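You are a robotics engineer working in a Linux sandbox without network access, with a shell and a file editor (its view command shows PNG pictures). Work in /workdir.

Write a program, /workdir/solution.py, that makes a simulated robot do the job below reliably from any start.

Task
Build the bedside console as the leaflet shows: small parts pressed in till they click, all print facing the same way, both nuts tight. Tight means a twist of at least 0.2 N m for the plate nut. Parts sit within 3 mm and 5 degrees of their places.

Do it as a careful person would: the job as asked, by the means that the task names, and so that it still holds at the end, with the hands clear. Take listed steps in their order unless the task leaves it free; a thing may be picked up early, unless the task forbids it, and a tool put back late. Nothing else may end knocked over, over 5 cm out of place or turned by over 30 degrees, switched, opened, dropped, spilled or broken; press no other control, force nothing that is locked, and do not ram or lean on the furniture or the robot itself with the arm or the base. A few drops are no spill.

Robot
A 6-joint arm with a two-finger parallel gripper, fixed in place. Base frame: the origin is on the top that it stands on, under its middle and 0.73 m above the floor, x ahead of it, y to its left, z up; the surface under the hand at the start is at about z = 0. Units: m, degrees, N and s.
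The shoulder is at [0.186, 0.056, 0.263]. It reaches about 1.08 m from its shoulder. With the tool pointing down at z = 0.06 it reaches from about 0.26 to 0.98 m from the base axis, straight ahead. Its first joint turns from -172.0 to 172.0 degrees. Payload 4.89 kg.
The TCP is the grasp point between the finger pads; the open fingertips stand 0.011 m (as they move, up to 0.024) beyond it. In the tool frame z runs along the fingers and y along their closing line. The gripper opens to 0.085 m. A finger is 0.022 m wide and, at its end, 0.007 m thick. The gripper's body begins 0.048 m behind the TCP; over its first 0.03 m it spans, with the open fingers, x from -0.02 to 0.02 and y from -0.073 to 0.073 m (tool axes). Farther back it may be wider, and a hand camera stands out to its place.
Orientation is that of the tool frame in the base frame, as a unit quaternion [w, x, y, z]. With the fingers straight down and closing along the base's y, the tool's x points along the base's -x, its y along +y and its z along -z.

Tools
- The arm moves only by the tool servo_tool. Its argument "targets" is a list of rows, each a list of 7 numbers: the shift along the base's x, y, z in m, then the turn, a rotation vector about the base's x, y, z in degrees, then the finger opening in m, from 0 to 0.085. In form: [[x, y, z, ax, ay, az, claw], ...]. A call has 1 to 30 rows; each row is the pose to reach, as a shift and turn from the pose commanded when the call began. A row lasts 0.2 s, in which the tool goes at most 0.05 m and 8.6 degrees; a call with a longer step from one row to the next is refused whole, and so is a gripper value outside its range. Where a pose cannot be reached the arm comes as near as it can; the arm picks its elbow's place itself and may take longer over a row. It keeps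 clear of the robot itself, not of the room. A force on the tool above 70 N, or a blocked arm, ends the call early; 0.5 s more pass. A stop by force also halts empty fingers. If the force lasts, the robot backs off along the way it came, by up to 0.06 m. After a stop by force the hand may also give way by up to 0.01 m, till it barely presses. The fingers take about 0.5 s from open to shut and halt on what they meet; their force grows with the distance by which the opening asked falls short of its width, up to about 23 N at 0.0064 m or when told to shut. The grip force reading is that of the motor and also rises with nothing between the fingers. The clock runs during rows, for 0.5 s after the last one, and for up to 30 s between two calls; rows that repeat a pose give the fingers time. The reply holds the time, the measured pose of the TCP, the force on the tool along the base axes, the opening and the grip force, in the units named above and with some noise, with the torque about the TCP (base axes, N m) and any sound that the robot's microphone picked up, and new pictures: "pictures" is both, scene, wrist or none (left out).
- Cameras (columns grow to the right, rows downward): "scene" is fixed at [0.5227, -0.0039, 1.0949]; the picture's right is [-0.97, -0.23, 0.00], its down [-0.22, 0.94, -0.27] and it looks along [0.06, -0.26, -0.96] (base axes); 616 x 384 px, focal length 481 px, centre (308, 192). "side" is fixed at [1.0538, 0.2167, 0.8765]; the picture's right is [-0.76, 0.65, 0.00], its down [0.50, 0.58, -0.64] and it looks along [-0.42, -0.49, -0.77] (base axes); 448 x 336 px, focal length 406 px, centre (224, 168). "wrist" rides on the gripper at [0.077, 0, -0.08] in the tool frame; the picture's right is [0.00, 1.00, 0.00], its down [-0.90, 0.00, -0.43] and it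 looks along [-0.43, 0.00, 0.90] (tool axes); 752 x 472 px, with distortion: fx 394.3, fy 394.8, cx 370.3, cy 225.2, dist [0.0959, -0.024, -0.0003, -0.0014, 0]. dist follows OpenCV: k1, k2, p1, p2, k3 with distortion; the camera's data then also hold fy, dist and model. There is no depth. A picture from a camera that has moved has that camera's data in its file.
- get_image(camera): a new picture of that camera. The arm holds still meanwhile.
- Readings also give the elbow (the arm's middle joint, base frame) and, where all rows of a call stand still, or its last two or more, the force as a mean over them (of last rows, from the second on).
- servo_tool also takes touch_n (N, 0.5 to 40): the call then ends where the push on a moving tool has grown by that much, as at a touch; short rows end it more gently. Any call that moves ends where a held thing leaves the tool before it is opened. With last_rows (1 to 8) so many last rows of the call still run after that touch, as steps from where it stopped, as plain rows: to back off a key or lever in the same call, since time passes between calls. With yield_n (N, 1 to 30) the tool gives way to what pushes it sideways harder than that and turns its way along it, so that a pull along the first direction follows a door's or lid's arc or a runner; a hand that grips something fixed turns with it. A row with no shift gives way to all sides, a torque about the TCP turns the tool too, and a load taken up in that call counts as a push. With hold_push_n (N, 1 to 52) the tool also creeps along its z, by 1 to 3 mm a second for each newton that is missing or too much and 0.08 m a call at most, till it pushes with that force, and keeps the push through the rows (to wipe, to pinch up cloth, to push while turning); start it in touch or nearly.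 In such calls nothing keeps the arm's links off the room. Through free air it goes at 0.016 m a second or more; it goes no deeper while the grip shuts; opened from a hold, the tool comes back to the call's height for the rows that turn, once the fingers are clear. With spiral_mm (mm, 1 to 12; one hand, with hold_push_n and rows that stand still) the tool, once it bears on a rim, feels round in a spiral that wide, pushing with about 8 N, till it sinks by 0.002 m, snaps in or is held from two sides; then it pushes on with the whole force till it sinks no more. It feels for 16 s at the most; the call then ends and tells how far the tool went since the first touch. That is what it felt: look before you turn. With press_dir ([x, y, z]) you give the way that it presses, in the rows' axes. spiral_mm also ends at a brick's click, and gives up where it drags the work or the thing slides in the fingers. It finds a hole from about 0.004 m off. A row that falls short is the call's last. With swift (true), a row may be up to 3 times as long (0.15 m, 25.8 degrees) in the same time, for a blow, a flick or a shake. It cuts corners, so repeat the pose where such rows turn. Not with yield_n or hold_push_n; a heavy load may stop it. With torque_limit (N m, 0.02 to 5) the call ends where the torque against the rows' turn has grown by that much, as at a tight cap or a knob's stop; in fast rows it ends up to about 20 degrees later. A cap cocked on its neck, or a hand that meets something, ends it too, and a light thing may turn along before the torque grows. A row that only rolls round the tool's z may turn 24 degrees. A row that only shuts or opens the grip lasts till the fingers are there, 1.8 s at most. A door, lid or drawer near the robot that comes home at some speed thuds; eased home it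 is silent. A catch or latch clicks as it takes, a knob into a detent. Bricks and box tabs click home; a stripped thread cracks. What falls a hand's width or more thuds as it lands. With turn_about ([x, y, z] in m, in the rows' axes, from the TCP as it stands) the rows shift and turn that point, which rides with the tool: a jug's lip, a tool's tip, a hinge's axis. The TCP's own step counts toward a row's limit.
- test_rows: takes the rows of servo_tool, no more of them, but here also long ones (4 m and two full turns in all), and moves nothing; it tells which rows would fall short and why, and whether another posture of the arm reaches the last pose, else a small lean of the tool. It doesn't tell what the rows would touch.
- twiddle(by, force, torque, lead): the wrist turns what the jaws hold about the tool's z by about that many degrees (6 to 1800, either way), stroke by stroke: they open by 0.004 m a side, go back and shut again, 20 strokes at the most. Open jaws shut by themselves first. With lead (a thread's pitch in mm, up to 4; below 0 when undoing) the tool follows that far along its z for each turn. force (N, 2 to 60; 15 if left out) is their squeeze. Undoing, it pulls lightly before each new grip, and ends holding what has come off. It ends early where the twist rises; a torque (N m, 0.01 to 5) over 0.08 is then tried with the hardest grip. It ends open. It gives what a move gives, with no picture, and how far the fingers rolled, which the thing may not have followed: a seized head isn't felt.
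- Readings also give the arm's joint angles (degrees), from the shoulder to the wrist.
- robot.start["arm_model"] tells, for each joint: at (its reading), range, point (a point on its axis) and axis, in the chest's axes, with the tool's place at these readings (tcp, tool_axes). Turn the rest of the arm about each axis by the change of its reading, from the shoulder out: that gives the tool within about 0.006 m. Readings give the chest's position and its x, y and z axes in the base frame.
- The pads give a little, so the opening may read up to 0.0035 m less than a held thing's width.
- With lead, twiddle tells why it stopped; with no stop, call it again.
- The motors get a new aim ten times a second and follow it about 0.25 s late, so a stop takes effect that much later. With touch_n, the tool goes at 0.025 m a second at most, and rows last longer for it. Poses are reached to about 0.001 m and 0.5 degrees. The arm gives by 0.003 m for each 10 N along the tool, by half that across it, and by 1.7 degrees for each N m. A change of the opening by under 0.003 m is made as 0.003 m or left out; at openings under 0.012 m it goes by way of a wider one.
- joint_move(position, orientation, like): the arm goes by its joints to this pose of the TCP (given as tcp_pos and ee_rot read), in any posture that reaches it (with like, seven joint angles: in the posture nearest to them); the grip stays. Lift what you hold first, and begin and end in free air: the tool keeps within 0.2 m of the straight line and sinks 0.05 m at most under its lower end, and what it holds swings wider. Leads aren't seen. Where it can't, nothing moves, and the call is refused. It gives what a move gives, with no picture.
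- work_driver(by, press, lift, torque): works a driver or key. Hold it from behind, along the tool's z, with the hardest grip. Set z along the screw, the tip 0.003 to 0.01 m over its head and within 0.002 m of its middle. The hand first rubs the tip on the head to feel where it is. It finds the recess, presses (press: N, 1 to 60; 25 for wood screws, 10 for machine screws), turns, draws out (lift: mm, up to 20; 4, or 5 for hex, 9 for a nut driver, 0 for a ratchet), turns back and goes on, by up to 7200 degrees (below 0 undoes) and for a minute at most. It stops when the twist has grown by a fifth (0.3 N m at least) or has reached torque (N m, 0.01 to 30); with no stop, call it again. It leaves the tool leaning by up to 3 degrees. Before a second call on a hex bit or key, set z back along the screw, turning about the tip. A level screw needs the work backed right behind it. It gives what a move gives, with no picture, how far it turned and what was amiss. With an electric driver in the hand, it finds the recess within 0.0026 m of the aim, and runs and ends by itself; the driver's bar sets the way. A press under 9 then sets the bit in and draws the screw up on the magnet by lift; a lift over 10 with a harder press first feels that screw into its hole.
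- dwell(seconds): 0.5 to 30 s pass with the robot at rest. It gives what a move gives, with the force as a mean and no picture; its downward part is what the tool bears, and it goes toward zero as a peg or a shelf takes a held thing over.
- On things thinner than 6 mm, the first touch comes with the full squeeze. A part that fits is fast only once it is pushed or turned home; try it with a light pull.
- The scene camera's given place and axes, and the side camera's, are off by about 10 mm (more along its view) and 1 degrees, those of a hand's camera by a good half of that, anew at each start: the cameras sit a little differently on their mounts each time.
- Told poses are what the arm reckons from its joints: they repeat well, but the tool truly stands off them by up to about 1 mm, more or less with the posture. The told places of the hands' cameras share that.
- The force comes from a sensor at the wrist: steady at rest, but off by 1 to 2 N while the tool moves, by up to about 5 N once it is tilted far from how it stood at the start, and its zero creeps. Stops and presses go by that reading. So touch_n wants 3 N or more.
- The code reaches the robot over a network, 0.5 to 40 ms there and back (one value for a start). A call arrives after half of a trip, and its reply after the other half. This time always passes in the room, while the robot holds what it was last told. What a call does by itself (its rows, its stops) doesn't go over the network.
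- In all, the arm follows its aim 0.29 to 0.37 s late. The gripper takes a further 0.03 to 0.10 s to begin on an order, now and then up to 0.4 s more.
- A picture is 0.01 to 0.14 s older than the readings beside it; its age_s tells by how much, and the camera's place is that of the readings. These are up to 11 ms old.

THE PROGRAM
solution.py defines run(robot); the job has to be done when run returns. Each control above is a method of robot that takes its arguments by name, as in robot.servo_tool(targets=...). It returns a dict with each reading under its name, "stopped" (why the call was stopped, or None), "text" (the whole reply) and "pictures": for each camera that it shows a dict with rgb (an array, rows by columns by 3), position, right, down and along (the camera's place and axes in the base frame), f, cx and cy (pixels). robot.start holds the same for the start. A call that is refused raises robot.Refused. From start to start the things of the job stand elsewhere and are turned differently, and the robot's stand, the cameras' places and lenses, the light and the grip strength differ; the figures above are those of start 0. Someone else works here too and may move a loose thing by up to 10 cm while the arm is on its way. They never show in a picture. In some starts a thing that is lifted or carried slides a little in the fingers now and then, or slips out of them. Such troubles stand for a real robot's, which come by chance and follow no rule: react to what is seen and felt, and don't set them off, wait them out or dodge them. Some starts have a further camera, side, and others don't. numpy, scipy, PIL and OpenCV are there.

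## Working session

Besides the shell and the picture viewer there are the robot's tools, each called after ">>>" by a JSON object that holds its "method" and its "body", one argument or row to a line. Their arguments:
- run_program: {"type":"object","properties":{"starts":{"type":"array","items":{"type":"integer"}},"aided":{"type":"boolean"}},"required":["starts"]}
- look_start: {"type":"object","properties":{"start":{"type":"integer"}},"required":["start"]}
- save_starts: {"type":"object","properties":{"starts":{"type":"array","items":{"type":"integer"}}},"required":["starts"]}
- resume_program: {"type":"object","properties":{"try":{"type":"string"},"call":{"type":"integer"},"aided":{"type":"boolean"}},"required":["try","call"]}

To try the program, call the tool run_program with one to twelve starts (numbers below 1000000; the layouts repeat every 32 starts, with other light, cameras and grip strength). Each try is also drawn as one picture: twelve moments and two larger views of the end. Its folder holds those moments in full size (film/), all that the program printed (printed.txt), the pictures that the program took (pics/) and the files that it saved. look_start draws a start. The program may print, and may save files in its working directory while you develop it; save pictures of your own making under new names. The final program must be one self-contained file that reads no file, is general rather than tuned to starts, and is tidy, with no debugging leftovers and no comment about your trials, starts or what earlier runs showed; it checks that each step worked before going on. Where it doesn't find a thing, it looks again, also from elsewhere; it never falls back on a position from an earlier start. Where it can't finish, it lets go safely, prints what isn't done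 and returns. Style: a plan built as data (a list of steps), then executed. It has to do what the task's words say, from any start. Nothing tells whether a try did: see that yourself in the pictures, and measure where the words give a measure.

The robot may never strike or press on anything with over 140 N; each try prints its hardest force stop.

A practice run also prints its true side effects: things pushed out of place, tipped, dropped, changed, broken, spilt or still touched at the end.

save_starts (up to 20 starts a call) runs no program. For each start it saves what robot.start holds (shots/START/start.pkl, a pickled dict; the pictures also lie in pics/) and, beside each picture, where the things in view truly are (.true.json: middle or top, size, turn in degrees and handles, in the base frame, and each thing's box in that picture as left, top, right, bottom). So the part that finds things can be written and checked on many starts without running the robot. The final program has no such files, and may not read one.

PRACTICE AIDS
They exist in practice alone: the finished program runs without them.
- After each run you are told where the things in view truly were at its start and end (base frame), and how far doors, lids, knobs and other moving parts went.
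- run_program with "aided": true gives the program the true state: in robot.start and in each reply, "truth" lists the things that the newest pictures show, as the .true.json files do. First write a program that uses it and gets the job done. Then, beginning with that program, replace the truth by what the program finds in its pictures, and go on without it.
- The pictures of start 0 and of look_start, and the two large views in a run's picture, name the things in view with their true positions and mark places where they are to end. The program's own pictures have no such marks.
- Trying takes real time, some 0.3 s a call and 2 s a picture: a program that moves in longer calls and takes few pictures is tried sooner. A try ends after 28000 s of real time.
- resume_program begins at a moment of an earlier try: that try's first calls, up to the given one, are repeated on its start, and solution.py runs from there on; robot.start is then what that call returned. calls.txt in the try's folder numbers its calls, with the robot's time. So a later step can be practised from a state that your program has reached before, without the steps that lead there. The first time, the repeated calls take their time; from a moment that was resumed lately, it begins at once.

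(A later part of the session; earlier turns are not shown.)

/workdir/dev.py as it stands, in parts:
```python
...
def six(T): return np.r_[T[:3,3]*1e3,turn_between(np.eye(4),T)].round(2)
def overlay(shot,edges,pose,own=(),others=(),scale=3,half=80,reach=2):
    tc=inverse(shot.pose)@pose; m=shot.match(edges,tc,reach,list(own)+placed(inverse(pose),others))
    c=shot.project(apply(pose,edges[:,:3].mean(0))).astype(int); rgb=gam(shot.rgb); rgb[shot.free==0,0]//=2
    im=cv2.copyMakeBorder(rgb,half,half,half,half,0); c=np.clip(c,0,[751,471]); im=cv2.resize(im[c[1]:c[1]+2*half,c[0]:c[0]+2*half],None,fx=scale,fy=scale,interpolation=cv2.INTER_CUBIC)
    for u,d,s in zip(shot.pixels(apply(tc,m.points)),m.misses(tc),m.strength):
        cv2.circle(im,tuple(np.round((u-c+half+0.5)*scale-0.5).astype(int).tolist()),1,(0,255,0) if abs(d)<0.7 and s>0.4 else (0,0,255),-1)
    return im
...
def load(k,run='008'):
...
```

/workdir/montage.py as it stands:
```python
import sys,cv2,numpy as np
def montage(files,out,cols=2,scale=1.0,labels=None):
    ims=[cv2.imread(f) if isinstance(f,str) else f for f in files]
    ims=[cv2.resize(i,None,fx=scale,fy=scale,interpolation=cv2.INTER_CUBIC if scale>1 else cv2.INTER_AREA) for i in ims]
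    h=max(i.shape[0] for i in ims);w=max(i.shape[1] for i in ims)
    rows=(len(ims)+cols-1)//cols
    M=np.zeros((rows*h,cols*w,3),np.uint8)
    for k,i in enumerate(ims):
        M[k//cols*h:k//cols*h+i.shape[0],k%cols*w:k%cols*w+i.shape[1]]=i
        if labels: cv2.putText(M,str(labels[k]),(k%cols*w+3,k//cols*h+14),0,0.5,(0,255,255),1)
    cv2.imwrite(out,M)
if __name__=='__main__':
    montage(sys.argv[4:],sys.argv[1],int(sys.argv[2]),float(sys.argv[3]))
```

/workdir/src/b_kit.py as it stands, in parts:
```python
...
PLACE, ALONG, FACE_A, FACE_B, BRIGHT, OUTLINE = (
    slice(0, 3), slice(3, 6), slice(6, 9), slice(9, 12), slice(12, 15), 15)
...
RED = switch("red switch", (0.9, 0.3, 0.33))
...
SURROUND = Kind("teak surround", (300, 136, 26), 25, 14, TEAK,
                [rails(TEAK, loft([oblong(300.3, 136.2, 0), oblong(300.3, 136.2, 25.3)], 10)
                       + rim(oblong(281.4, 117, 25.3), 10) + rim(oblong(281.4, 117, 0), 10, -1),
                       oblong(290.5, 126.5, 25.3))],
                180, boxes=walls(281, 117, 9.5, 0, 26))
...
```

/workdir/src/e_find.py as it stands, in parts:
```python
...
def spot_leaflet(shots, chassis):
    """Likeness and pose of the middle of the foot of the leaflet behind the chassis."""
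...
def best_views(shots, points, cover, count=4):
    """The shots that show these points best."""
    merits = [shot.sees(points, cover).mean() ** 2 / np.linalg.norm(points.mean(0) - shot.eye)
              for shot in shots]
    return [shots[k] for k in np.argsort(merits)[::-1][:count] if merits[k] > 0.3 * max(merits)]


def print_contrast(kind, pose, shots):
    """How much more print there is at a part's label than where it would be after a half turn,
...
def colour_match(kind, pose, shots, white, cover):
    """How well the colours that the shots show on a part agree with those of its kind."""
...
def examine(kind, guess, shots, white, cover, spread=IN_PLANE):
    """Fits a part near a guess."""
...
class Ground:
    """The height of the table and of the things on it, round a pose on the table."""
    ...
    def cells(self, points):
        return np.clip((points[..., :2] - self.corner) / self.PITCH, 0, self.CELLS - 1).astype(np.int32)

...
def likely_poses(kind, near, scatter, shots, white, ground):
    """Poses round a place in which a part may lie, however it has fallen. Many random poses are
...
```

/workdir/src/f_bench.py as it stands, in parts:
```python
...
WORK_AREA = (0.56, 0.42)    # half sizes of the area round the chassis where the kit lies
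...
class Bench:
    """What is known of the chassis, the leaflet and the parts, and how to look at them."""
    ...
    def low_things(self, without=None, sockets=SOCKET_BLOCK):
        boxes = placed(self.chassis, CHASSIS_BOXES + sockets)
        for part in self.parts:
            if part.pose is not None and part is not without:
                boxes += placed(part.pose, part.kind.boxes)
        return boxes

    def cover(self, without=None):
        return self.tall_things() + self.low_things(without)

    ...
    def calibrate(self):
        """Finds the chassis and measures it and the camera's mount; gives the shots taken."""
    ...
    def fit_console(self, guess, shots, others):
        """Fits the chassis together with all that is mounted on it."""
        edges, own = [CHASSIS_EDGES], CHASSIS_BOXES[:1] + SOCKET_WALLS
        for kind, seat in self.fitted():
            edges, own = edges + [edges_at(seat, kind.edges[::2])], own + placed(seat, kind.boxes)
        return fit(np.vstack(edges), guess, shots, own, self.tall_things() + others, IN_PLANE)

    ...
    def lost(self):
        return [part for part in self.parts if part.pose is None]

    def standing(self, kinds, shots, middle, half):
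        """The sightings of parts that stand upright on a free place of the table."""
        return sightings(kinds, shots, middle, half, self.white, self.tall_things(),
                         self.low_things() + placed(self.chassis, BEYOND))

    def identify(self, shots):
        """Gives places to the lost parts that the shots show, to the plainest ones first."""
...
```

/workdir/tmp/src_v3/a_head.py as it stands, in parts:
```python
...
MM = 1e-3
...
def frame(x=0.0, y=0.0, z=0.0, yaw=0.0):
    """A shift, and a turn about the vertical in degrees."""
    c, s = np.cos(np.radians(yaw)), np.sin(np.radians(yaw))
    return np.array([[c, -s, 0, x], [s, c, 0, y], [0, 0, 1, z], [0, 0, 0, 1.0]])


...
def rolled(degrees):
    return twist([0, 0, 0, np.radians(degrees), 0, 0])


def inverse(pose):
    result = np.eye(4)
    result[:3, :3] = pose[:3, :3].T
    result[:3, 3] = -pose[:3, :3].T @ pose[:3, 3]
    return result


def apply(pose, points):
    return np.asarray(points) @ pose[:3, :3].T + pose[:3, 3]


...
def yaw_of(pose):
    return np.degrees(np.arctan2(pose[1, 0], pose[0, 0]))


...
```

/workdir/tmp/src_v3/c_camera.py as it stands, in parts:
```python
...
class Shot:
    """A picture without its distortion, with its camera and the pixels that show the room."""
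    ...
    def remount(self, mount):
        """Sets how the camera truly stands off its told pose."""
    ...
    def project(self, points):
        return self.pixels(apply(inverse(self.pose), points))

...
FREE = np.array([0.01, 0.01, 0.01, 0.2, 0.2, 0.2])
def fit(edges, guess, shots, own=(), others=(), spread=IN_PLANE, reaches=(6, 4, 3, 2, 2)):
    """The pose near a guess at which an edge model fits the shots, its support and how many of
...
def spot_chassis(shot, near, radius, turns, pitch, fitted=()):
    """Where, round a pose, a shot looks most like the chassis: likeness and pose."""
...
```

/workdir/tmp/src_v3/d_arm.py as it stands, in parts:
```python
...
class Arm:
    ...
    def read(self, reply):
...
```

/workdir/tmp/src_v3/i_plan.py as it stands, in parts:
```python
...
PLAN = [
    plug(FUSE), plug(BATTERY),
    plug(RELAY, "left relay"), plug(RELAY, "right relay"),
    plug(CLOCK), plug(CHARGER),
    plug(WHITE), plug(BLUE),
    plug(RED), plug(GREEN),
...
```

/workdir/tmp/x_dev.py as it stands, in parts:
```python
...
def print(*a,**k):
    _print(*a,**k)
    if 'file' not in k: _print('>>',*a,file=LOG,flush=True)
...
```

>>> {"method": "run_program", "body": {
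  "starts": [384601,745482,128320,394917,783473,52964,14290,329652,223362,324206],
  "aided": false
}}

```text
start 384601: the program ran to its end; ended at 2229 s after 1229 calls; force stops 0; side effects: none; picture: runs/038_start384601/film.png
truly, at the start (base frame, m): teak surround middle [0.787, -0.239, 0.013], turned -90.0 degrees; face plate middle [0.275, -0.163, 0.012], turned -85.0 degrees; block battery middle [0.868, -0.032, 0.009], turned -25.0 degrees; relay middle [0.433, -0.343, 0.012], turned 36.0 degrees; relay middle [0.592, -0.132, 0.012], turned 48.0 degrees; fuse middle [0.803, 0.014, 0.012], turned 114.0 degrees; clock module middle [0.664, -0.361, 0.018], turned -15.0 degrees; charging module middle [0.542, -0.371, 0.018], turned 147.0 degrees; dimmer module middle [0.493, -0.038, 0.022], turned -139.0 degrees; white switch middle [0.743, 0.014, 0.019], turned 63.0 degrees; blue switch middle [0.654, -0.078, 0.019], turned 71.0 degrees; red switch middle [0.562, -0.081, 0.019], turned -100.0 degrees; green switch middle [0.63, 0.019, 0.019], turned -94.0 degrees; dimmer cap middle [0.407, -0.09, 0.009], turned 88.0 degrees; plate nut middle [0.17, -0.372, 0.01], turned -32.0 degrees; plate nut middle [0.272, -0.364, 0.01], turned -151.0 degrees
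truly, at the end (base frame, m): teak surround middle [0.547, -0.225, 0.034], turned -179.0 degrees; face plate middle [0.604, -0.049, 0.012], turned -175.0 degrees; block battery middle [0.535, -0.265, 0.025], turned -179.0 degrees; relay middle [0.491, -0.265, 0.028], turned 2.0 degrees; relay middle [0.462, -0.265, 0.028], turned 1.0 degrees; fuse middle [0.447, -0.198, 0.027], turned 1.0 degrees; clock module middle [0.63, -0.264, 0.034], turned -180.0 degrees; charging module middle [0.579, -0.264, 0.034], turned -179.0 degrees; dimmer module middle [0.492, -0.197, 0.038], turned -179.0 degrees; white switch middle [0.647, -0.195, 0.035], turned -179.0 degrees; blue switch middle [0.611, -0.196, 0.035], turned -179.0 degrees; red switch middle [0.575, -0.196, 0.035], turned -179.0 degrees; green switch middle [0.539, -0.197, 0.035], turned -179.0 degrees; dimmer cap middle [0.407, -0.09, 0.009], turned 88.0 degrees; plate nut middle [0.17, -0.372, 0.01], turned -32.0 degrees; plate nut middle [0.272, -0.364, 0.01], turned -151.0 degrees
fuse: things are not where they were
white switch: things are not where they were
blue switch: it did not click
face plate: it does not go down on its seat
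face plate: it does not go down on its seat
face plate: it does not lie on its seat
face plate: it does not lie on its seat
face plate: it does not go down on its seat
face plate: it does not go down on its seat
face plate: it does not lie on its seat
face plate: it does not go down on its seat
face plate: it does not go down on its seat
face plate: stopped in row 8: the held thing left the tool; the commanded pose is now the measured one
face plate: it does not go down on its seat
Stopped: the face plate could not be mounted
Not done: face plate, dimmer cap, plate nut, plate nut

start 745482: the program ran to its end; ended at 1080 s after 583 calls; force stops 0; side effects: none; picture: runs/038_start745482/film.png
truly, at the start (base frame, m): teak surround middle [0.884, -0.265, 0.013], turned -73.0 degrees; face plate middle [0.347, -0.238, 0.012], turned -94.0 degrees; block battery middle [0.984, -0.476, 0.009], turned -97.0 degrees; relay middle [0.632, -0.463, 0.012], turned 146.0 degrees; relay middle [0.456, -0.488, 0.012], turned 113.0 degrees; fuse middle [1.015, -0.256, 0.012], turned -78.0 degrees; clock module middle [0.752, -0.477, 0.018], turned -84.0 degrees; charging module middle [0.87, -0.542, 0.018], turned -46.0 degrees; dimmer module middle [0.64, -0.164, 0.022], turned 107.0 degrees; white switch middle [0.529, -0.491, 0.019], turned -59.0 degrees; blue switch middle [0.915, -0.476, 0.019], turned 81.0 degrees; red switch middle [0.538, -0.14, 0.019], turned -37.0 degrees; green switch middle [0.664, -0.103, 0.019], turned -83.0 degrees; dimmer cap middle [0.299, -0.472, 0.009], turned -78.0 degrees; plate nut middle [0.276, -0.593, 0.01], turned -34.0 degrees; plate nut middle [0.185, -0.319, 0.01], turned -105.0 degrees
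truly, at the end (base frame, m): teak surround middle [0.599, -0.329, 0.029], turned 180.0 degrees; face plate middle [0.599, -0.33, 0.054], turned 180.0 degrees; block battery middle [0.587, -0.364, 0.025], turned 180.0 degrees; relay middle [0.543, -0.364, 0.028], turned -179.0 degrees; relay middle [0.514, -0.364, 0.028], turned 180.0 degrees; fuse middle [0.499, -0.296, 0.027], turned 180.0 degrees; clock module middle [0.682, -0.364, 0.034], turned -180.0 degrees; charging module middle [0.631, -0.364, 0.034], turned -180.0 degrees; dimmer module middle [0.545, -0.296, 0.038], turned 90.0 degrees; white switch middle [0.7, -0.296, 0.035], turned -180.0 degrees; blue switch middle [0.664, -0.296, 0.035], turned 180.0 degrees; red switch middle [0.628, -0.296, 0.035], turned -179.0 degrees; green switch middle [0.592, -0.296, 0.035], turned -180.0 degrees; dimmer cap middle [0.545, -0.296, 0.059], turned -31.0 degrees; plate nut middle [0.726, -0.33, 0.055], turned 178.0 degrees; plate nut middle [0.472, -0.329, 0.055], turned 154.0 degrees
block battery: things are not where they were
The console is built.

start 128320: the program ran to its end; ended at 997 s after 551 calls; force stops 0; side effects: none; picture: runs/038_start128320/film.png
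truly, at the start (base frame, m): teak surround middle [0.869, -0.359, 0.013], turned -90.0 degrees; face plate middle [0.338, -0.335, 0.012], turned -90.0 degrees; block battery middle [0.974, -0.419, 0.009], turned -74.0 degrees; relay middle [0.451, -0.442, 0.012], turned -49.0 degrees; relay middle [0.578, -0.427, 0.012], turned 91.0 degrees; fuse middle [0.892, -0.162, 0.012], turned -121.0 degrees; clock module middle [0.691, -0.455, 0.018], turned -42.0 degrees; charging module middle [0.577, -0.473, 0.018], turned -7.0 degrees; dimmer module middle [0.38, -0.118, 0.022], turned 133.0 degrees; white switch middle [0.59, -0.209, 0.019], turned -146.0 degrees; blue switch middle [0.538, -0.141, 0.019], turned 63.0 degrees; red switch middle [0.459, -0.083, 0.019], turned -126.0 degrees; green switch middle [0.816, -0.147, 0.019], turned 47.0 degrees; dimmer cap middle [0.444, -0.153, 0.009], turned 151.0 degrees; plate nut middle [0.278, -0.102, 0.01], turned 81.0 degrees; plate nut middle [0.21, -0.449, 0.01], turned -39.0 degrees
truly, at the end (base frame, m): teak surround middle [0.601, -0.33, 0.029], turned 0.0 degrees; face plate middle [0.6, -0.329, 0.054], turned 180.0 degrees; block battery middle [0.588, -0.364, 0.025], turned 180.0 degrees; relay middle [0.544, -0.364, 0.028], turned 0.0 degrees; relay middle [0.515, -0.364, 0.028], turned -179.0 degrees; fuse middle [0.501, -0.296, 0.027], turned -180.0 degrees; clock module middle [0.683, -0.365, 0.034], turned 180.0 degrees; charging module middle [0.632, -0.364, 0.034], turned -180.0 degrees; dimmer module middle [0.547, -0.296, 0.038], turned 91.0 degrees; white switch middle [0.702, -0.297, 0.035], turned -180.0 degrees; blue switch middle [0.666, -0.297, 0.035], turned -179.0 degrees; red switch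 middle [0.63, -0.296, 0.035], turned -180.0 degrees; green switch middle [0.594, -0.296, 0.035], turned -179.0 degrees; dimmer cap middle [0.547, -0.296, 0.059], turned 135.0 degrees; plate nut middle [0.474, -0.328, 0.055], turned -47.0 degrees; plate nut middle [0.728, -0.33, 0.055], turned -9.0 degrees
The console is built.

start 394917: the program ran to its end; ended at 1099 s after 589 calls; force stops 0; side effects: none; picture: runs/038_start394917/film.png
truly, at the start (base frame, m): teak surround middle [0.852, -0.251, 0.013], turned -89.0 degrees; face plate middle [0.307, -0.201, 0.012], turned -100.0 degrees; block battery middle [0.981, -0.059, 0.009], turned -169.0 degrees; relay middle [0.64, -0.345, 0.012], turned 99.0 degrees; relay middle [0.733, -0.347, 0.012], turned -104.0 degrees; fuse middle [0.904, -0.029, 0.012], turned -164.0 degrees; clock module middle [0.512, -0.349, 0.018], turned 34.0 degrees; charging module middle [0.596, -0.124, 0.018], turned -113.0 degrees; dimmer module middle [0.659, -0.068, 0.022], turned 96.0 degrees; white switch middle [0.732, -0.09, 0.019], turned 105.0 degrees; blue switch middle [0.568, -0.064, 0.019], turned -169.0 degrees; red switch middle [0.443, -0.056, 0.019], turned -50.0 degrees; green switch middle [0.787, 0.035, 0.019], turned -148.0 degrees; dimmer cap middle [0.433, 0.008, 0.009], turned 15.0 degrees; plate nut middle [0.161, -0.289, 0.01], turned -132.0 degrees; plate nut middle [0.321, -0.477, 0.01], turned -25.0 degrees
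truly, at the end (base frame, m): teak surround middle [0.6, -0.229, 0.029], turned 180.0 degrees; face plate middle [0.599, -0.229, 0.054], turned 180.0 degrees; block battery middle [0.587, -0.265, 0.025], turned -180.0 degrees; relay middle [0.543, -0.264, 0.028], turned 180.0 degrees; relay middle [0.514, -0.264, 0.028], turned -180.0 degrees; fuse middle [0.499, -0.196, 0.027], turned -180.0 degrees; clock module middle [0.682, -0.265, 0.034], turned 180.0 degrees; charging module middle [0.631, -0.265, 0.034], turned -180.0 degrees; dimmer module middle [0.546, -0.196, 0.038], turned 91.0 degrees; white switch middle [0.701, -0.197, 0.035], turned 180.0 degrees; blue switch middle [0.665, -0.197, 0.035], turned -180.0 degrees; red switch middle [0.629, -0.197, 0.035], turned 180.0 degrees; green switch middle [0.593, -0.197, 0.035], turned -180.0 degrees; dimmer cap middle [0.546, -0.196, 0.059], turned 15.0 degrees; plate nut middle [0.472, -0.229, 0.055], turned 112.0 degrees; plate nut middle [0.726, -0.23, 0.055], turned -161.0 degrees
block battery: the fingers did not close on it as they should
face plate: it does not lie on its seat
The console is built.

start 783473: the program ran to its end; ended at 1102 s after 577 calls; force stops 0; side effects: none; picture: runs/038_start783473/film.png
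truly, at the start (base frame, m): teak surround middle [0.873, -0.289, 0.013], turned -86.0 degrees; face plate middle [0.295, -0.354, 0.012], turned -88.0 degrees; block battery middle [1.022, -0.373, 0.009], turned 148.0 degrees; relay middle [0.421, -0.435, 0.012], turned 79.0 degrees; relay middle [0.506, -0.465, 0.012], turned -98.0 degrees; fuse middle [0.979, -0.238, 0.012], turned -58.0 degrees; clock module middle [0.656, -0.483, 0.018], turned -29.0 degrees; charging module middle [0.586, -0.475, 0.018], turned 43.0 degrees; dimmer module middle [0.683, -0.093, 0.022], turned 57.0 degrees; white switch middle [0.59, -0.18, 0.019], turned -9.0 degrees; blue switch middle [0.505, -0.157, 0.019], turned -93.0 degrees; red switch middle [0.493, -0.219, 0.019], turned 49.0 degrees; green switch middle [0.74, -0.211, 0.019], turned 100.0 degrees; dimmer cap middle [0.681, -0.172, 0.009], turned 113.0 degrees; plate nut middle [0.379, -0.094, 0.01], turned -82.0 degrees; plate nut middle [0.144, -0.459, 0.01], turned -75.0 degrees
truly, at the end (base frame, m): teak surround middle [0.6, -0.329, 0.029], turned 0.0 degrees; face plate middle [0.601, -0.328, 0.054], turned -180.0 degrees; block battery middle [0.588, -0.364, 0.025], turned -179.0 degrees; relay middle [0.515, -0.364, 0.028], turned -180.0 degrees; relay middle [0.544, -0.364, 0.028], turned 1.0 degrees; fuse middle [0.5, -0.296, 0.027], turned 0.0 degrees; clock module middle [0.683, -0.364, 0.034], turned -180.0 degrees; charging module middle [0.632, -0.364, 0.034], turned -180.0 degrees; dimmer module middle [0.546, -0.296, 0.038], turned 0.0 degrees; white switch middle [0.701, -0.296, 0.035], turned -180.0 degrees; blue switch middle [0.665, -0.296, 0.035], turned -179.0 degrees; red switch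 middle [0.629, -0.296, 0.035], turned -179.0 degrees; green switch middle [0.593, -0.296, 0.035], turned -180.0 degrees; dimmer cap middle [0.546, -0.296, 0.059], turned 112.0 degrees; plate nut middle [0.473, -0.329, 0.055], turned 174.0 degrees; plate nut middle [0.727, -0.329, 0.055], turned -117.0 degrees
The console is built.

start 52964: the program ran to its end; ended at 1055 s after 534 calls; force stops 0; side effects: none; picture: runs/038_start52964/film.png
truly, at the start (base frame, m): teak surround middle [0.882, -0.355, 0.013], turned -87.0 degrees; face plate middle [0.324, -0.343, 0.012], turned -95.0 degrees; block battery middle [0.838, -0.081, 0.009], turned -148.0 degrees; relay middle [0.522, -0.45, 0.012], turned -47.0 degrees; relay middle [0.536, -0.235, 0.012], turned -101.0 degrees; fuse middle [0.983, -0.253, 0.012], turned 96.0 degrees; clock module middle [0.74, -0.445, 0.018], turned -158.0 degrees; charging module middle [0.587, -0.487, 0.018], turned -140.0 degrees; dimmer module middle [0.57, -0.115, 0.022], turned -38.0 degrees; white switch middle [0.641, -0.213, 0.019], turned 162.0 degrees; blue switch middle [0.465, -0.173, 0.019], turned -175.0 degrees; red switch middle [0.465, -0.067, 0.019], turned -120.0 degrees; green switch middle [0.75, -0.208, 0.019], turned 75.0 degrees; dimmer cap middle [0.645, -0.139, 0.009], turned -6.0 degrees; plate nut middle [0.462, -0.469, 0.01], turned 98.0 degrees; plate nut middle [0.174, -0.313, 0.01], turned -22.0 degrees
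truly, at the end (base frame, m): teak surround middle [0.601, -0.33, 0.029], turned 0.0 degrees; face plate middle [0.601, -0.329, 0.054], turned -180.0 degrees; block battery middle [0.588, -0.364, 0.025], turned -180.0 degrees; relay middle [0.515, -0.364, 0.028], turned 1.0 degrees; relay middle [0.544, -0.364, 0.028], turned -180.0 degrees; fuse middle [0.5, -0.296, 0.027], turned 1.0 degrees; clock module middle [0.683, -0.364, 0.034], turned -180.0 degrees; charging module middle [0.632, -0.364, 0.034], turned -180.0 degrees; dimmer module middle [0.546, -0.296, 0.038], turned 0.0 degrees; white switch middle [0.701, -0.297, 0.035], turned -179.0 degrees; blue switch middle [0.665, -0.296, 0.035], turned 180.0 degrees; red switch middle [0.629, -0.296, 0.035], turned -180.0 degrees; green switch middle [0.593, -0.296, 0.035], turned -180.0 degrees; dimmer cap middle [0.546, -0.296, 0.059], turned -47.0 degrees; plate nut middle [0.473, -0.329, 0.055], turned -7.0 degrees; plate nut middle [0.727, -0.33, 0.055], turned -167.0 degrees
red switch: things are not where they were
The console is built.

start 14290: the program ran to its end; ended at 1063 s after 544 calls; force stops 0; side effects: none; picture: runs/038_start14290/film.png
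truly, at the start (base frame, m): teak surround middle [0.922, -0.558, 0.013], turned -95.0 degrees; face plate middle [0.229, -0.347, 0.012], turned -87.0 degrees; block battery middle [0.729, -0.346, 0.009], turned -123.0 degrees; relay middle [0.498, -0.49, 0.012], turned -22.0 degrees; relay middle [0.574, -0.451, 0.012], turned 110.0 degrees; fuse middle [0.874, -0.28, 0.012], turned 149.0 degrees; clock module middle [0.76, -0.503, 0.018], turned -2.0 degrees; charging module middle [0.439, -0.109, 0.018], turned -112.0 degrees; dimmer module middle [0.752, -0.245, 0.022], turned -165.0 degrees; white switch middle [0.72, -0.171, 0.019], turned -119.0 degrees; blue switch middle [0.787, -0.45, 0.019], turned 51.0 degrees; red switch middle [0.601, -0.164, 0.019], turned 155.0 degrees; green switch middle [0.389, -0.202, 0.019], turned 9.0 degrees; dimmer cap middle [0.582, -0.081, 0.009], turned -68.0 degrees; plate nut middle [0.318, -0.077, 0.01], turned -138.0 degrees; plate nut middle [0.076, -0.474, 0.01], turned 73.0 degrees
truly, at the end (base frame, m): teak surround middle [0.498, -0.329, 0.029], turned 0.0 degrees; face plate middle [0.499, -0.329, 0.054], turned 180.0 degrees; block battery middle [0.487, -0.364, 0.025], turned -179.0 degrees; relay middle [0.414, -0.364, 0.028], turned 0.0 degrees; relay middle [0.443, -0.364, 0.028], turned -179.0 degrees; fuse middle [0.399, -0.296, 0.027], turned -179.0 degrees; clock module middle [0.582, -0.364, 0.034], turned -179.0 degrees; charging module middle [0.531, -0.364, 0.034], turned -180.0 degrees; dimmer module middle [0.445, -0.296, 0.038], turned -180.0 degrees; white switch middle [0.6, -0.296, 0.035], turned -180.0 degrees; blue switch middle [0.564, -0.296, 0.035], turned -179.0 degrees; red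 switch middle [0.528, -0.296, 0.035], turned -179.0 degrees; green switch middle [0.492, -0.296, 0.035], turned -180.0 degrees; dimmer cap middle [0.445, -0.296, 0.059], turned -117.0 degrees; plate nut middle [0.626, -0.329, 0.055], turned 36.0 degrees; plate nut middle [0.372, -0.33, 0.055], turned -6.0 degrees
The console is built.

start 329652: the program ran to its end; ended at 1322 s after 683 calls; force stops 0; side effects: none; picture: runs/038_start329652/film.png
truly, at the start (base frame, m): teak surround middle [0.912, -0.285, 0.013], turned -90.0 degrees; face plate middle [0.342, -0.29, 0.012], turned -97.0 degrees; block battery middle [1.022, -0.159, 0.009], turned 65.0 degrees; relay middle [0.48, -0.424, 0.012], turned -129.0 degrees; relay middle [0.53, -0.392, 0.012], turned 3.0 degrees; fuse middle [1.016, -0.351, 0.012], turned 107.0 degrees; clock module middle [0.758, -0.401, 0.018], turned -44.0 degrees; charging module middle [0.614, -0.424, 0.018], turned -42.0 degrees; dimmer module middle [0.547, -0.139, 0.022], turned 116.0 degrees; white switch middle [0.754, -0.156, 0.019], turned -116.0 degrees; blue switch middle [0.684, -0.14, 0.019], turned -131.0 degrees; red switch middle [0.685, -0.015, 0.019], turned -7.0 degrees; green switch middle [0.745, -0.085, 0.019], turned 72.0 degrees; dimmer cap middle [0.615, -0.051, 0.009], turned -114.0 degrees; plate nut middle [0.203, -0.304, 0.01], turned -85.0 degrees; plate nut middle [0.42, -0.047, 0.01], turned 108.0 degrees
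truly, at the end (base frame, m): teak surround middle [0.649, -0.279, 0.029], turned 0.0 degrees; face plate middle [0.649, -0.279, 0.054], turned -180.0 degrees; block battery middle [0.637, -0.314, 0.025], turned -180.0 degrees; relay middle [0.593, -0.314, 0.028], turned -179.0 degrees; relay middle [0.564, -0.314, 0.028], turned 0.0 degrees; fuse middle [0.549, -0.246, 0.027], turned 0.0 degrees; clock module middle [0.732, -0.314, 0.034], turned -180.0 degrees; charging module middle [0.681, -0.314, 0.034], turned -179.0 degrees; dimmer module middle [0.595, -0.246, 0.038], turned 90.0 degrees; white switch middle [0.75, -0.246, 0.035], turned -180.0 degrees; blue switch middle [0.714, -0.246, 0.036], turned -180.0 degrees; red switch middle [0.678, -0.246, 0.035], turned 180.0 degrees; green switch middle [0.642, -0.246, 0.035], turned -180.0 degrees; dimmer cap middle [0.595, -0.246, 0.059], turned -132.0 degrees; plate nut middle [0.776, -0.279, 0.055], turned 68.0 degrees; plate nut middle [0.522, -0.279, 0.055], turned -65.0 degrees
block battery: stopped in row 5: the held thing left the tool; the commanded pose is now the measured one
block battery: the fingers did not close on it as they should
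plate nut: stopped in row 10: the held thing left the tool; the commanded pose is now the measured one
The console is built.

start 223362: the program ran to its end; ended at 1119 s after 602 calls; force stops 0; side effects: none; picture: runs/038_start223362/film.png
truly, at the start (base frame, m): teak surround middle [0.95, -0.068, 0.013], turned -1.0 degrees; face plate middle [0.327, -0.233, 0.012], turned -86.0 degrees; block battery middle [0.94, -0.335, 0.009], turned -98.0 degrees; relay middle [0.622, -0.365, 0.012], turned 173.0 degrees; relay middle [0.551, -0.378, 0.012], turned -125.0 degrees; fuse middle [0.788, -0.293, 0.012], turned -140.0 degrees; clock module middle [0.453, -0.39, 0.018], turned -5.0 degrees; charging module middle [0.936, -0.224, 0.018], turned 114.0 degrees; dimmer module middle [0.378, -0.038, 0.022], turned 52.0 degrees; white switch middle [0.551, -0.058, 0.019], turned 87.0 degrees; blue switch middle [0.676, -0.379, 0.019], turned -141.0 degrees; red switch middle [0.729, -0.006, 0.019], turned 125.0 degrees; green switch middle [0.668, -0.118, 0.019], turned -114.0 degrees; dimmer cap middle [0.184, -0.258, 0.009], turned -51.0 degrees; plate nut middle [0.182, -0.185, 0.01], turned -36.0 degrees; plate nut middle [0.198, -0.434, 0.01], turned -139.0 degrees
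truly, at the end (base frame, m): teak surround middle [0.6, -0.229, 0.029], turned 0.0 degrees; face plate middle [0.599, -0.229, 0.054], turned 180.0 degrees; block battery middle [0.588, -0.264, 0.025], turned -179.0 degrees; relay middle [0.515, -0.264, 0.028], turned -180.0 degrees; relay middle [0.544, -0.264, 0.028], turned -180.0 degrees; fuse middle [0.5, -0.196, 0.027], turned -180.0 degrees; clock module middle [0.683, -0.264, 0.034], turned -179.0 degrees; charging module middle [0.632, -0.264, 0.034], turned -180.0 degrees; dimmer module middle [0.546, -0.196, 0.038], turned 1.0 degrees; white switch middle [0.701, -0.196, 0.035], turned -179.0 degrees; blue switch middle [0.665, -0.196, 0.035], turned -179.0 degrees; red switch middle [0.629, -0.196, 0.035], turned -179.0 degrees; green switch middle [0.593, -0.196, 0.035], turned -179.0 degrees; dimmer cap middle [0.546, -0.196, 0.059], turned -12.0 degrees; plate nut middle [0.473, -0.229, 0.055], turned -133.0 degrees; plate nut middle [0.727, -0.229, 0.055], turned 88.0 degrees
relay: the fingers did not close on it as they should
The console is built.

start 324206: the program ran to its end; ended at 1277 s after 719 calls; force stops 0; side effects: none; picture: runs/038_start324206/film.png
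truly, at the start (base frame, m): teak surround middle [0.857, -0.343, 0.013], turned -87.0 degrees; face plate middle [0.343, -0.334, 0.012], turned -96.0 degrees; block battery middle [0.843, -0.148, 0.009], turned -116.0 degrees; relay middle [0.483, -0.474, 0.012], turned 111.0 degrees; relay middle [0.355, -0.579, 0.012], turned -91.0 degrees; fuse middle [0.728, -0.179, 0.012], turned -41.0 degrees; clock module middle [0.652, -0.494, 0.018], turned -175.0 degrees; charging module middle [0.565, -0.443, 0.018], turned -8.0 degrees; dimmer module middle [0.487, -0.021, 0.022], turned 178.0 degrees; white switch middle [0.488, -0.221, 0.019], turned -135.0 degrees; blue switch middle [1.0, -0.305, 0.019], turned -90.0 degrees; red switch middle [0.51, -0.119, 0.019], turned -156.0 degrees; green switch middle [0.663, -0.173, 0.019], turned 119.0 degrees; dimmer cap middle [0.775, -0.135, 0.009], turned 100.0 degrees; plate nut middle [0.156, -0.331, 0.01], turned 5.0 degrees; plate nut middle [0.155, -0.469, 0.01], turned -110.0 degrees
truly, at the end (base frame, m): teak surround middle [0.6, -0.33, 0.029], turned 0.0 degrees; face plate middle [0.601, -0.33, 0.054], turned 180.0 degrees; block battery middle [0.588, -0.365, 0.025], turned 180.0 degrees; relay middle [0.515, -0.365, 0.028], turned -179.0 degrees; relay middle [0.544, -0.365, 0.028], turned -180.0 degrees; fuse middle [0.501, -0.296, 0.027], turned 0.0 degrees; clock module middle [0.683, -0.365, 0.034], turned 180.0 degrees; charging module middle [0.632, -0.365, 0.034], turned -180.0 degrees; dimmer module middle [0.547, -0.297, 0.038], turned 90.0 degrees; white switch middle [0.702, -0.297, 0.035], turned -180.0 degrees; blue switch middle [0.666, -0.297, 0.035], turned -180.0 degrees; red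 switch middle [0.63, -0.297, 0.035], turned -180.0 degrees; green switch middle [0.594, -0.297, 0.035], turned 180.0 degrees; dimmer cap middle [0.547, -0.297, 0.059], turned 61.0 degrees; plate nut middle [0.474, -0.329, 0.055], turned -92.0 degrees; plate nut middle [0.728, -0.33, 0.055], turned 110.0 degrees
relay: the fingers did not close on it as they should
The console is built.
```

View /workdir/runs/038_start384601/film.png

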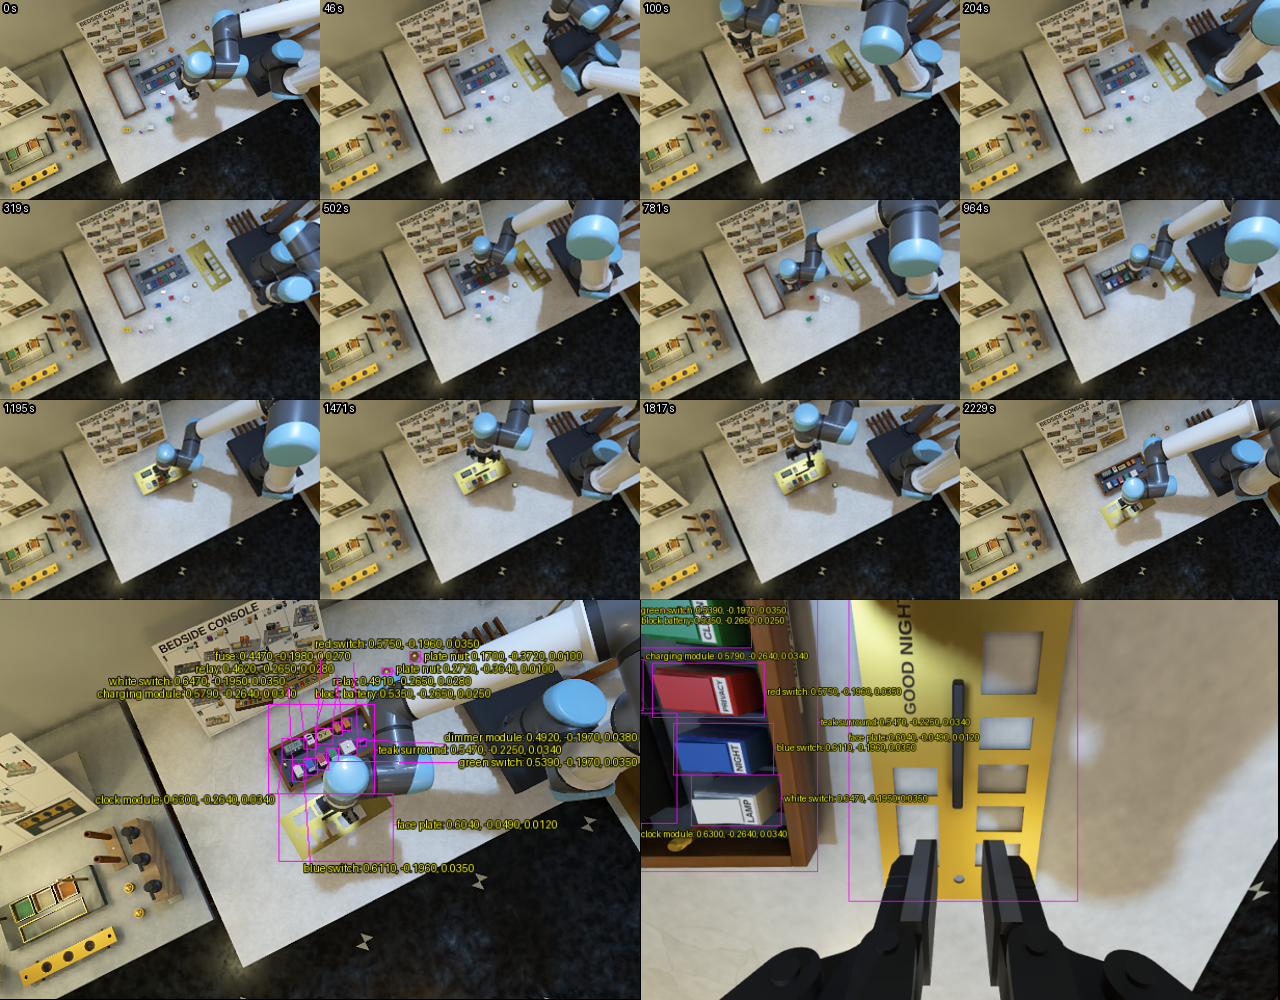

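```bash
cd /workdir/runs/038_start384601; ls; ls pics | grep png | tr '\n' ' ' | sed 's/_wrist.png//g' | cut -c1-1200; head -3 calls.txt; cat pics/$(ls pics | grep json | sed -n 60p) | head -c 900
```

```text
calls.txt
film
film.png
pics
printed.txt
solution.py
000_scene.png 000_side.png 000 004 008 012 015 019 023 026 030 033 037 040 044 048 051 055 058 062 065 069 072 076 079 083 088 093 097 1000 100 1017 1020 1023 1026 1030 1034 1041 104 1056 1059 1063 1066 1070 1073 1077 107 1080 1085 1089 1102 1105 1108 110 1111 1115 1119 1125 1141 1144 1147 114 1150 1154 1158 1164 1179 117 1182 1187 1190 1194 1197 1201 1205 1217 121 1220 1224 1227 1231 1234 1238 1242 124 1256 1259 1262 1265 1269 1273 1279 127 131 134 137 141 144 147 151 154 157 160 164 169 172 175 178 182 185 188 191 194 198 201 204 208 211 214 217 220 224 227 230 233 236 241 244 248 251 254 258 261 264 267 270 274 277 280 285 289 292 295 298 301 305 308 311 314 317 320 323 327 330 333 336 339 342 345 349 352 356 363 374 382 393 399 413 419 430 437 448 454 465 469 472 476 480 483 486 489 494 502 515 522 542 545 548 551 555 559 562 565 568 572 578 588 595 609 616 627 633 646 653 667 670 674 677 681 694 698 702 710 729 732 735 738 742 746 752 769 772 775 778 782 786 793 806 809 813 816 820 824 828 831 835 839 852 855 858 861 866 870 877 889 892 896 900 904 907 911 915 919 923 936 939 942 946 950 954 961 974 977 980 983 987 992 
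1 3.5 s test_rows
2 5.5 s servo_tool
3 6.3 s servo_tool
{"position": [0.5005, -0.2893, 0.3377], "right": [-0.7992, 0.601, 0.0049], "down": [0.5425, 0.7179, 0.4363], "along": [0.2586, 0.3513, -0.8998], "f": 394.3, "cx": 370.3, "cy": 225.2, "fy": 394.8, "dist": [0.0959, -0.024, -0.0003, -0.0014, 0], "model": "radial", "age_s": 0.03}
```

```bash
cd /workdir/runs/038_start384601; python3 - <<'E'
import cv2,numpy as np
ims=[]
for n in (653,667,670,674,677,681,694,698,702,710,729,732):
    i=cv2.imread(f'pics/{n}_wrist.png'); i=(255*(i/255.)**0.7).astype(np.uint8); i=cv2.resize(i,(470,295),interpolation=cv2.INTER_AREA); cv2.putText(i,str(n),(5,20),0,0.7,(0,0,255),2); ims.append(i)
cv2.imwrite('/workdir/tmp/m1.png',np.vstack([np.hstack(ims[k:k+3]) for k in range(0,12,3)]))
E
sed -n 640,715p calls.txt | awk '{printf "%s:%s%s ",$1,$2,($4=="test_rows"?"t":"")}'
```

```text
640:1065.2 641:1066.1 642:1066.2t 643:1069.4 644:1070.3 645:1071.2t 646:1075.9 647:1077.0 648:1077.8 649:1079.6 650:1082.1 651:1083.2 652:1084.2 653:1084.3t 654:1089.4 655:1092.7 656:1093.6 657:1094.7 658:1095.8 659:1096.8 660:1097.9 661:1099.0 662:1100.6 663:1109.2 664:1115.0 665:1115.2t 666:1119.7 667:1121.4 668:1122.5 669:1124.2 670:1125.3 671:1126.9 672:1127.0t 673:1131.9 674:1132.8 675:1132.8t 676:1136.1 677:1137.0 678:1138.2t 679:1140.9 680:1141.8 681:1141.9t 682:1145.1 683:1146.0 684:1146.1t 685:1151.2 686:1152.7 687:1153.5 688:1158.0t 689:1161.9 690:1163.0 691:1163.8 692:1165.6 693:1168.1 694:1169.2 695:1169.3t 696:1173.3 697:1174.2 698:1175.3 699:1177.2 700:1194.5 701:1195.4 702:1200.1 703:1201.6 704:1201.8t 705:1206.0 706:1208.3 707:1209.9 708:1211.5 709:1212.6 710:1214.3 711:1214.4t 712:1216.2 713:1217.1 714:1217.2t 715:1220.5 
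```

View /workdir/tmp/m1.png

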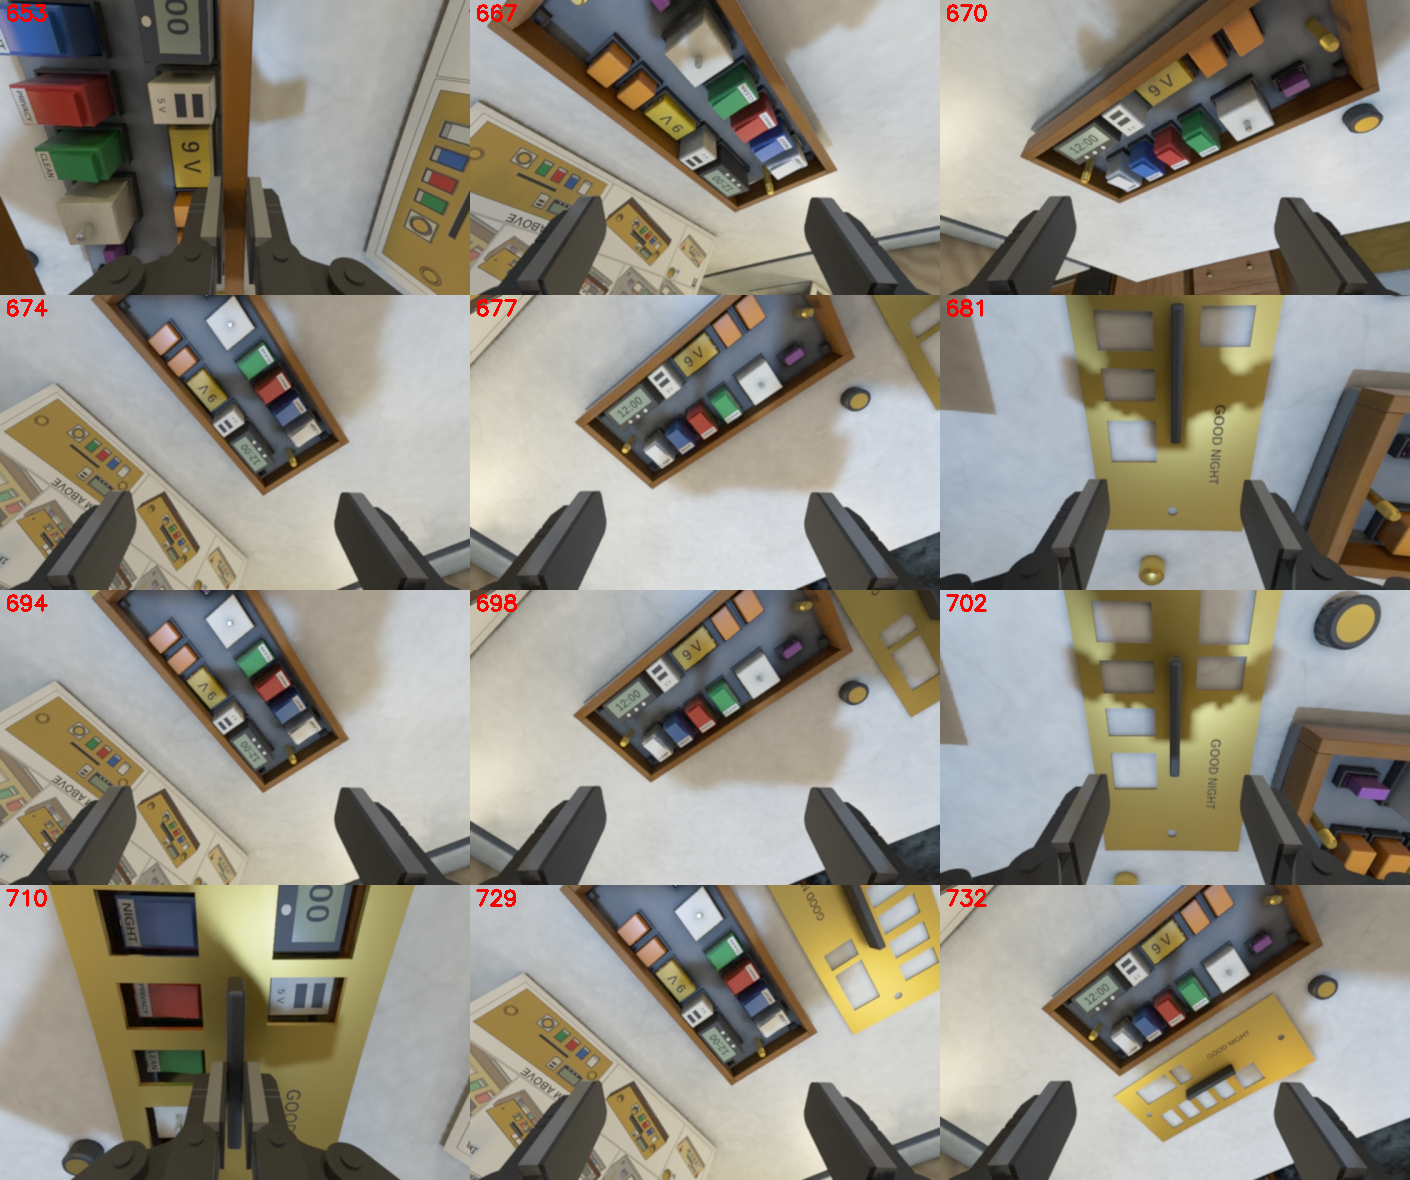

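```bash
cd /workdir; cat > tmp/t55.py <<'E'
exec(open('/workdir/dev.py').read())
CAM=np.eye(4); CAM[:3,3]=[0.077,0,-0.08]; CAM[:3,:3]=np.array([[0,1,0],[-0.9,0,-0.43],[-0.43,0,0.9]]).T; u,_,v=np.linalg.svd(CAM[:3,:3]); CAM[:3,:3]=u@v
def pic(run,n,mount=np.eye(4),opening=0.085):
    p=json.load(open(f'/workdir/runs/{run}/pics/{n:03d}_wrist.json')); p['rgb']=cv2.imread(f'/workdir/runs/{run}/pics/{n:03d}_wrist.png')[:,:,::-1].copy()
    s=Shot(p); s.tool=s.told@inverse(CAM); s.opening=opening; s.remount(mount); s.n=n; return s
def numbers(run): return sorted(int(f.split('/')[-1].split('_')[0]) for f in glob.glob(f'/workdir/runs/{run}/pics/*_wrist.png'))
class FakeArm:
    width=0.085
def rebuild(run,x,y,yaw):
    N=numbers(run); shots=[pic(run,n) for n in N[1:7]]; guess=spot_chassis(shots[0],frame(x,y,0,yaw),0.12,range(-40,41,2),0.003)[1]
    rough=[spot_chassis(s,guess,0.04,range(-4,5,2),0.002)[1] for s in shots]; ch,mount,q=calibrate(shots,rough); print('cal',six(ch),six(mount),q)
    b=Bench(FakeArm(),[s.kind for s in PLAN]); b.chassis,b.mount=ch,mount
    shots=[pic(run,n,mount) for n in N[1:26]]; b.white=np.median([np.median(s.rgb[s.free>0],axis=0) for s in shots],axis=0); l,b.leaflet=spot_leaflet(shots,ch); print('leaflet',l,b.white)
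    return b,shots
if __name__=='__main__':
    run='038_start384601'; b,shots=rebuild(run,0.55,-0.23,180); N=numbers(run)
    b.identify(shots); print('lost',[p.kind.name for p in b.lost()])
    for p in b.parts: print(p.kind.name,None if p.pose is None else (six(p.pose)[:2],round(yaw_of(p.pose))))
    pickle.dump((b.chassis,b.mount,b.white,b.leaflet),open('tmp/s384601.pkl','wb'))
E
python3 tmp/t55.py
```

```text
cal [ 548.64 -229.4    -0.46    0.      0.   -179.87] [-1.07 -0.18  8.53 -0.19 -0.25 -0.35] 0.7639044996279202
leaflet 0.7988592 [141. 136. 109.]
lost ['red switch']
fuse (array([801.87,  15.  ]), -68)
block battery (array([866.91, -31.28]), -25)
relay (array([ 432.28, -342.55]), -143)
relay (array([ 590.42, -130.98]), -132)
clock module (array([ 663.63, -360.83]), -15)
charging module (array([ 540.93, -371.44]), 147)
white switch (array([742.62,  14.64]), 63)
blue switch (array([652.32, -76.53]), 71)
red switch None
green switch (array([628.69,  20.11]), -94)
dimmer module (array([492.04, -36.97]), -139)
teak surround (array([ 785.58, -238.18]), -90)
face plate (array([ 274.42, -162.45]), -85)
dimmer cap (array([405.28, -88.97]), 168)
plate nut (array([ 169.6 , -371.54]), -175)
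plate nut (array([ 271.16, -363.89]), -179)
```

```bash
cd /workdir; cat > tmp/t56.py <<'E'
__name__='x'
exec(open('/workdir/tmp/t55.py').read())
run='038_start384601'; b,shots=rebuild(run,0.55,-0.23,180); N=numbers(run)
g=frame(0.561,-0.080,-0.0005,-100); cover=b.cover()
V=best_views(shots,apply(g,RED.skin[:,PLACE]),cover); print([s.n for s in V])
pose,m,c=fit(RED.edges,g,V,RED.core,cover); print(six(pose),m,c,colour_match(RED,pose,V,b.white,cover),print_contrast(RED,pose,V))
for s in b.standing([RED],shots,b.chassis,WORK_AREA): print(six(s.pose)[:2],round(yaw_of(s.pose)),round(s.merit,2))
ims=[overlay(s,RED.edges,pose,scale=3,half=50) for s in V]
for s in V: print(s.rgb[s.cells(s.project(apply(pose,[[0,0.003,0.035]])))], np.median(s.rgb[s.free>0],axis=0))
# surround
for st,p in list(zip(PLAN,b.parts))[:11]: p.pose,p.mounted=b.chassis@st.seat,True
S=[pic(run,n,b.mount) for n in (667,670)]; ch,q,c=b.fit_console(b.chassis,S,[]); print('console',six(inverse(b.chassis)@ch),q,c)
goal=b.chassis@PLAN[11].seat; cover=b.cover()
def show(tag,g):
    f=examine(SURROUND,g,S,b.white,cover,FREE); print(tag,round(f.merit,2),round(f.weight),six(inverse(goal)@f.pose),(np.abs(apply(f.pose,SURROUND.hull)-apply(goal,SURROUND.hull)).max()*1e3).round(1)); return f
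f=show('goal',goal)
for dy in (-4,4):
  for r in (-3,3): f2=show((dy,r),goal@frame(y=dy*MM,z=4*MM)@rolled(r))
ground=Ground(frame(*goal[:2,3],b.chassis[2,3]),b.low_things()); t=time.time()
for g in likely_poses(SURROUND,goal,0.01,S,b.white,ground)[:4]: f3=show('lp',g)
print(time.time()-t)
top=np.hstack(ims); bot=np.hstack([overlay(s,SURROUND.edges,f.pose,SURROUND.core,scale=1,half=300) for s in S])
cv2.imwrite('tmp/m1.png',np.vstack([cv2.resize(top,(1200,top.shape[0]*1200//top.shape[1])),bot]))
E
python3 tmp/t56.py
```

```text
cal [ 548.64 -229.4    -0.46    0.      0.   -179.87] [-1.07 -0.18  8.53 -0.19 -0.25 -0.35] 0.7639044996279202
leaflet 0.7988592 [141. 136. 109.]
[23, 15, 19, 62]
[560.95 -79.81  -0.5    0.     0.   -99.32] 0.6581600088636197 642 0.7839538200328695 -1.1265663518204914
[560.94 -79.81] -99 0.51
[561.01 -79.79] 81 0.42
[568.83 -81.03] 82 0.31
[568.54 -81.12] -99 0.31
[ 521.07 -431.71] -153 0.3
[567.51 -88.47] -5 0.22
[557.57 -92.65] -116 0.2
[ 521.31 -432.74] 23 0.2
[ 558.56 -101.48] 80 0.17
[ 558.54 -101.38] -99 0.16
[557.76 -91.98] 65 0.14
[566.61 -87.66] 177 0.12
[[164  70  59]] [131. 124. 113.]
[[148  48  43]] [104.  97.  96.]
[[122  44  34]] [107.  97.  99.]
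[[163  75  92]] [156. 160. 164.]
console [ 0.54 -2.26  0.    0.    0.   -0.07] 0.5663459294816373 1242
goal 0.41 24 [ 1.94  0.19 -0.57  1.73  0.07 -0.13] 2.8
(-4, -3) 0.41 28 [ 0.02 -1.93  3.66 -1.25 -0.04  0.01] 5.2
(-4, 3) 0.75 85 [ 0.76 -5.47  4.53  4.03  0.03 -0.14] 9.4
(4, -3) 0.32 12 [-0.7   4.57  8.19 -2.6  -0.24 -0.41] 11.9
(4, 3) 0.41 27 [ 0.78  4.12  5.11  4.01  0.03 -0.1 ] 10.0
lp 0.75 85 [ 0.75 -5.48  4.54  4.04  0.03 -0.14] 9.4
lp 0.65 67 [-2.18 -5.2   3.87  4.51 -0.52 -0.54] 10.5
lp 0.68 74 [ 2.6  -5.47  4.96  4.53  0.27 -0.32] 11.1
1.1950263977050781
```

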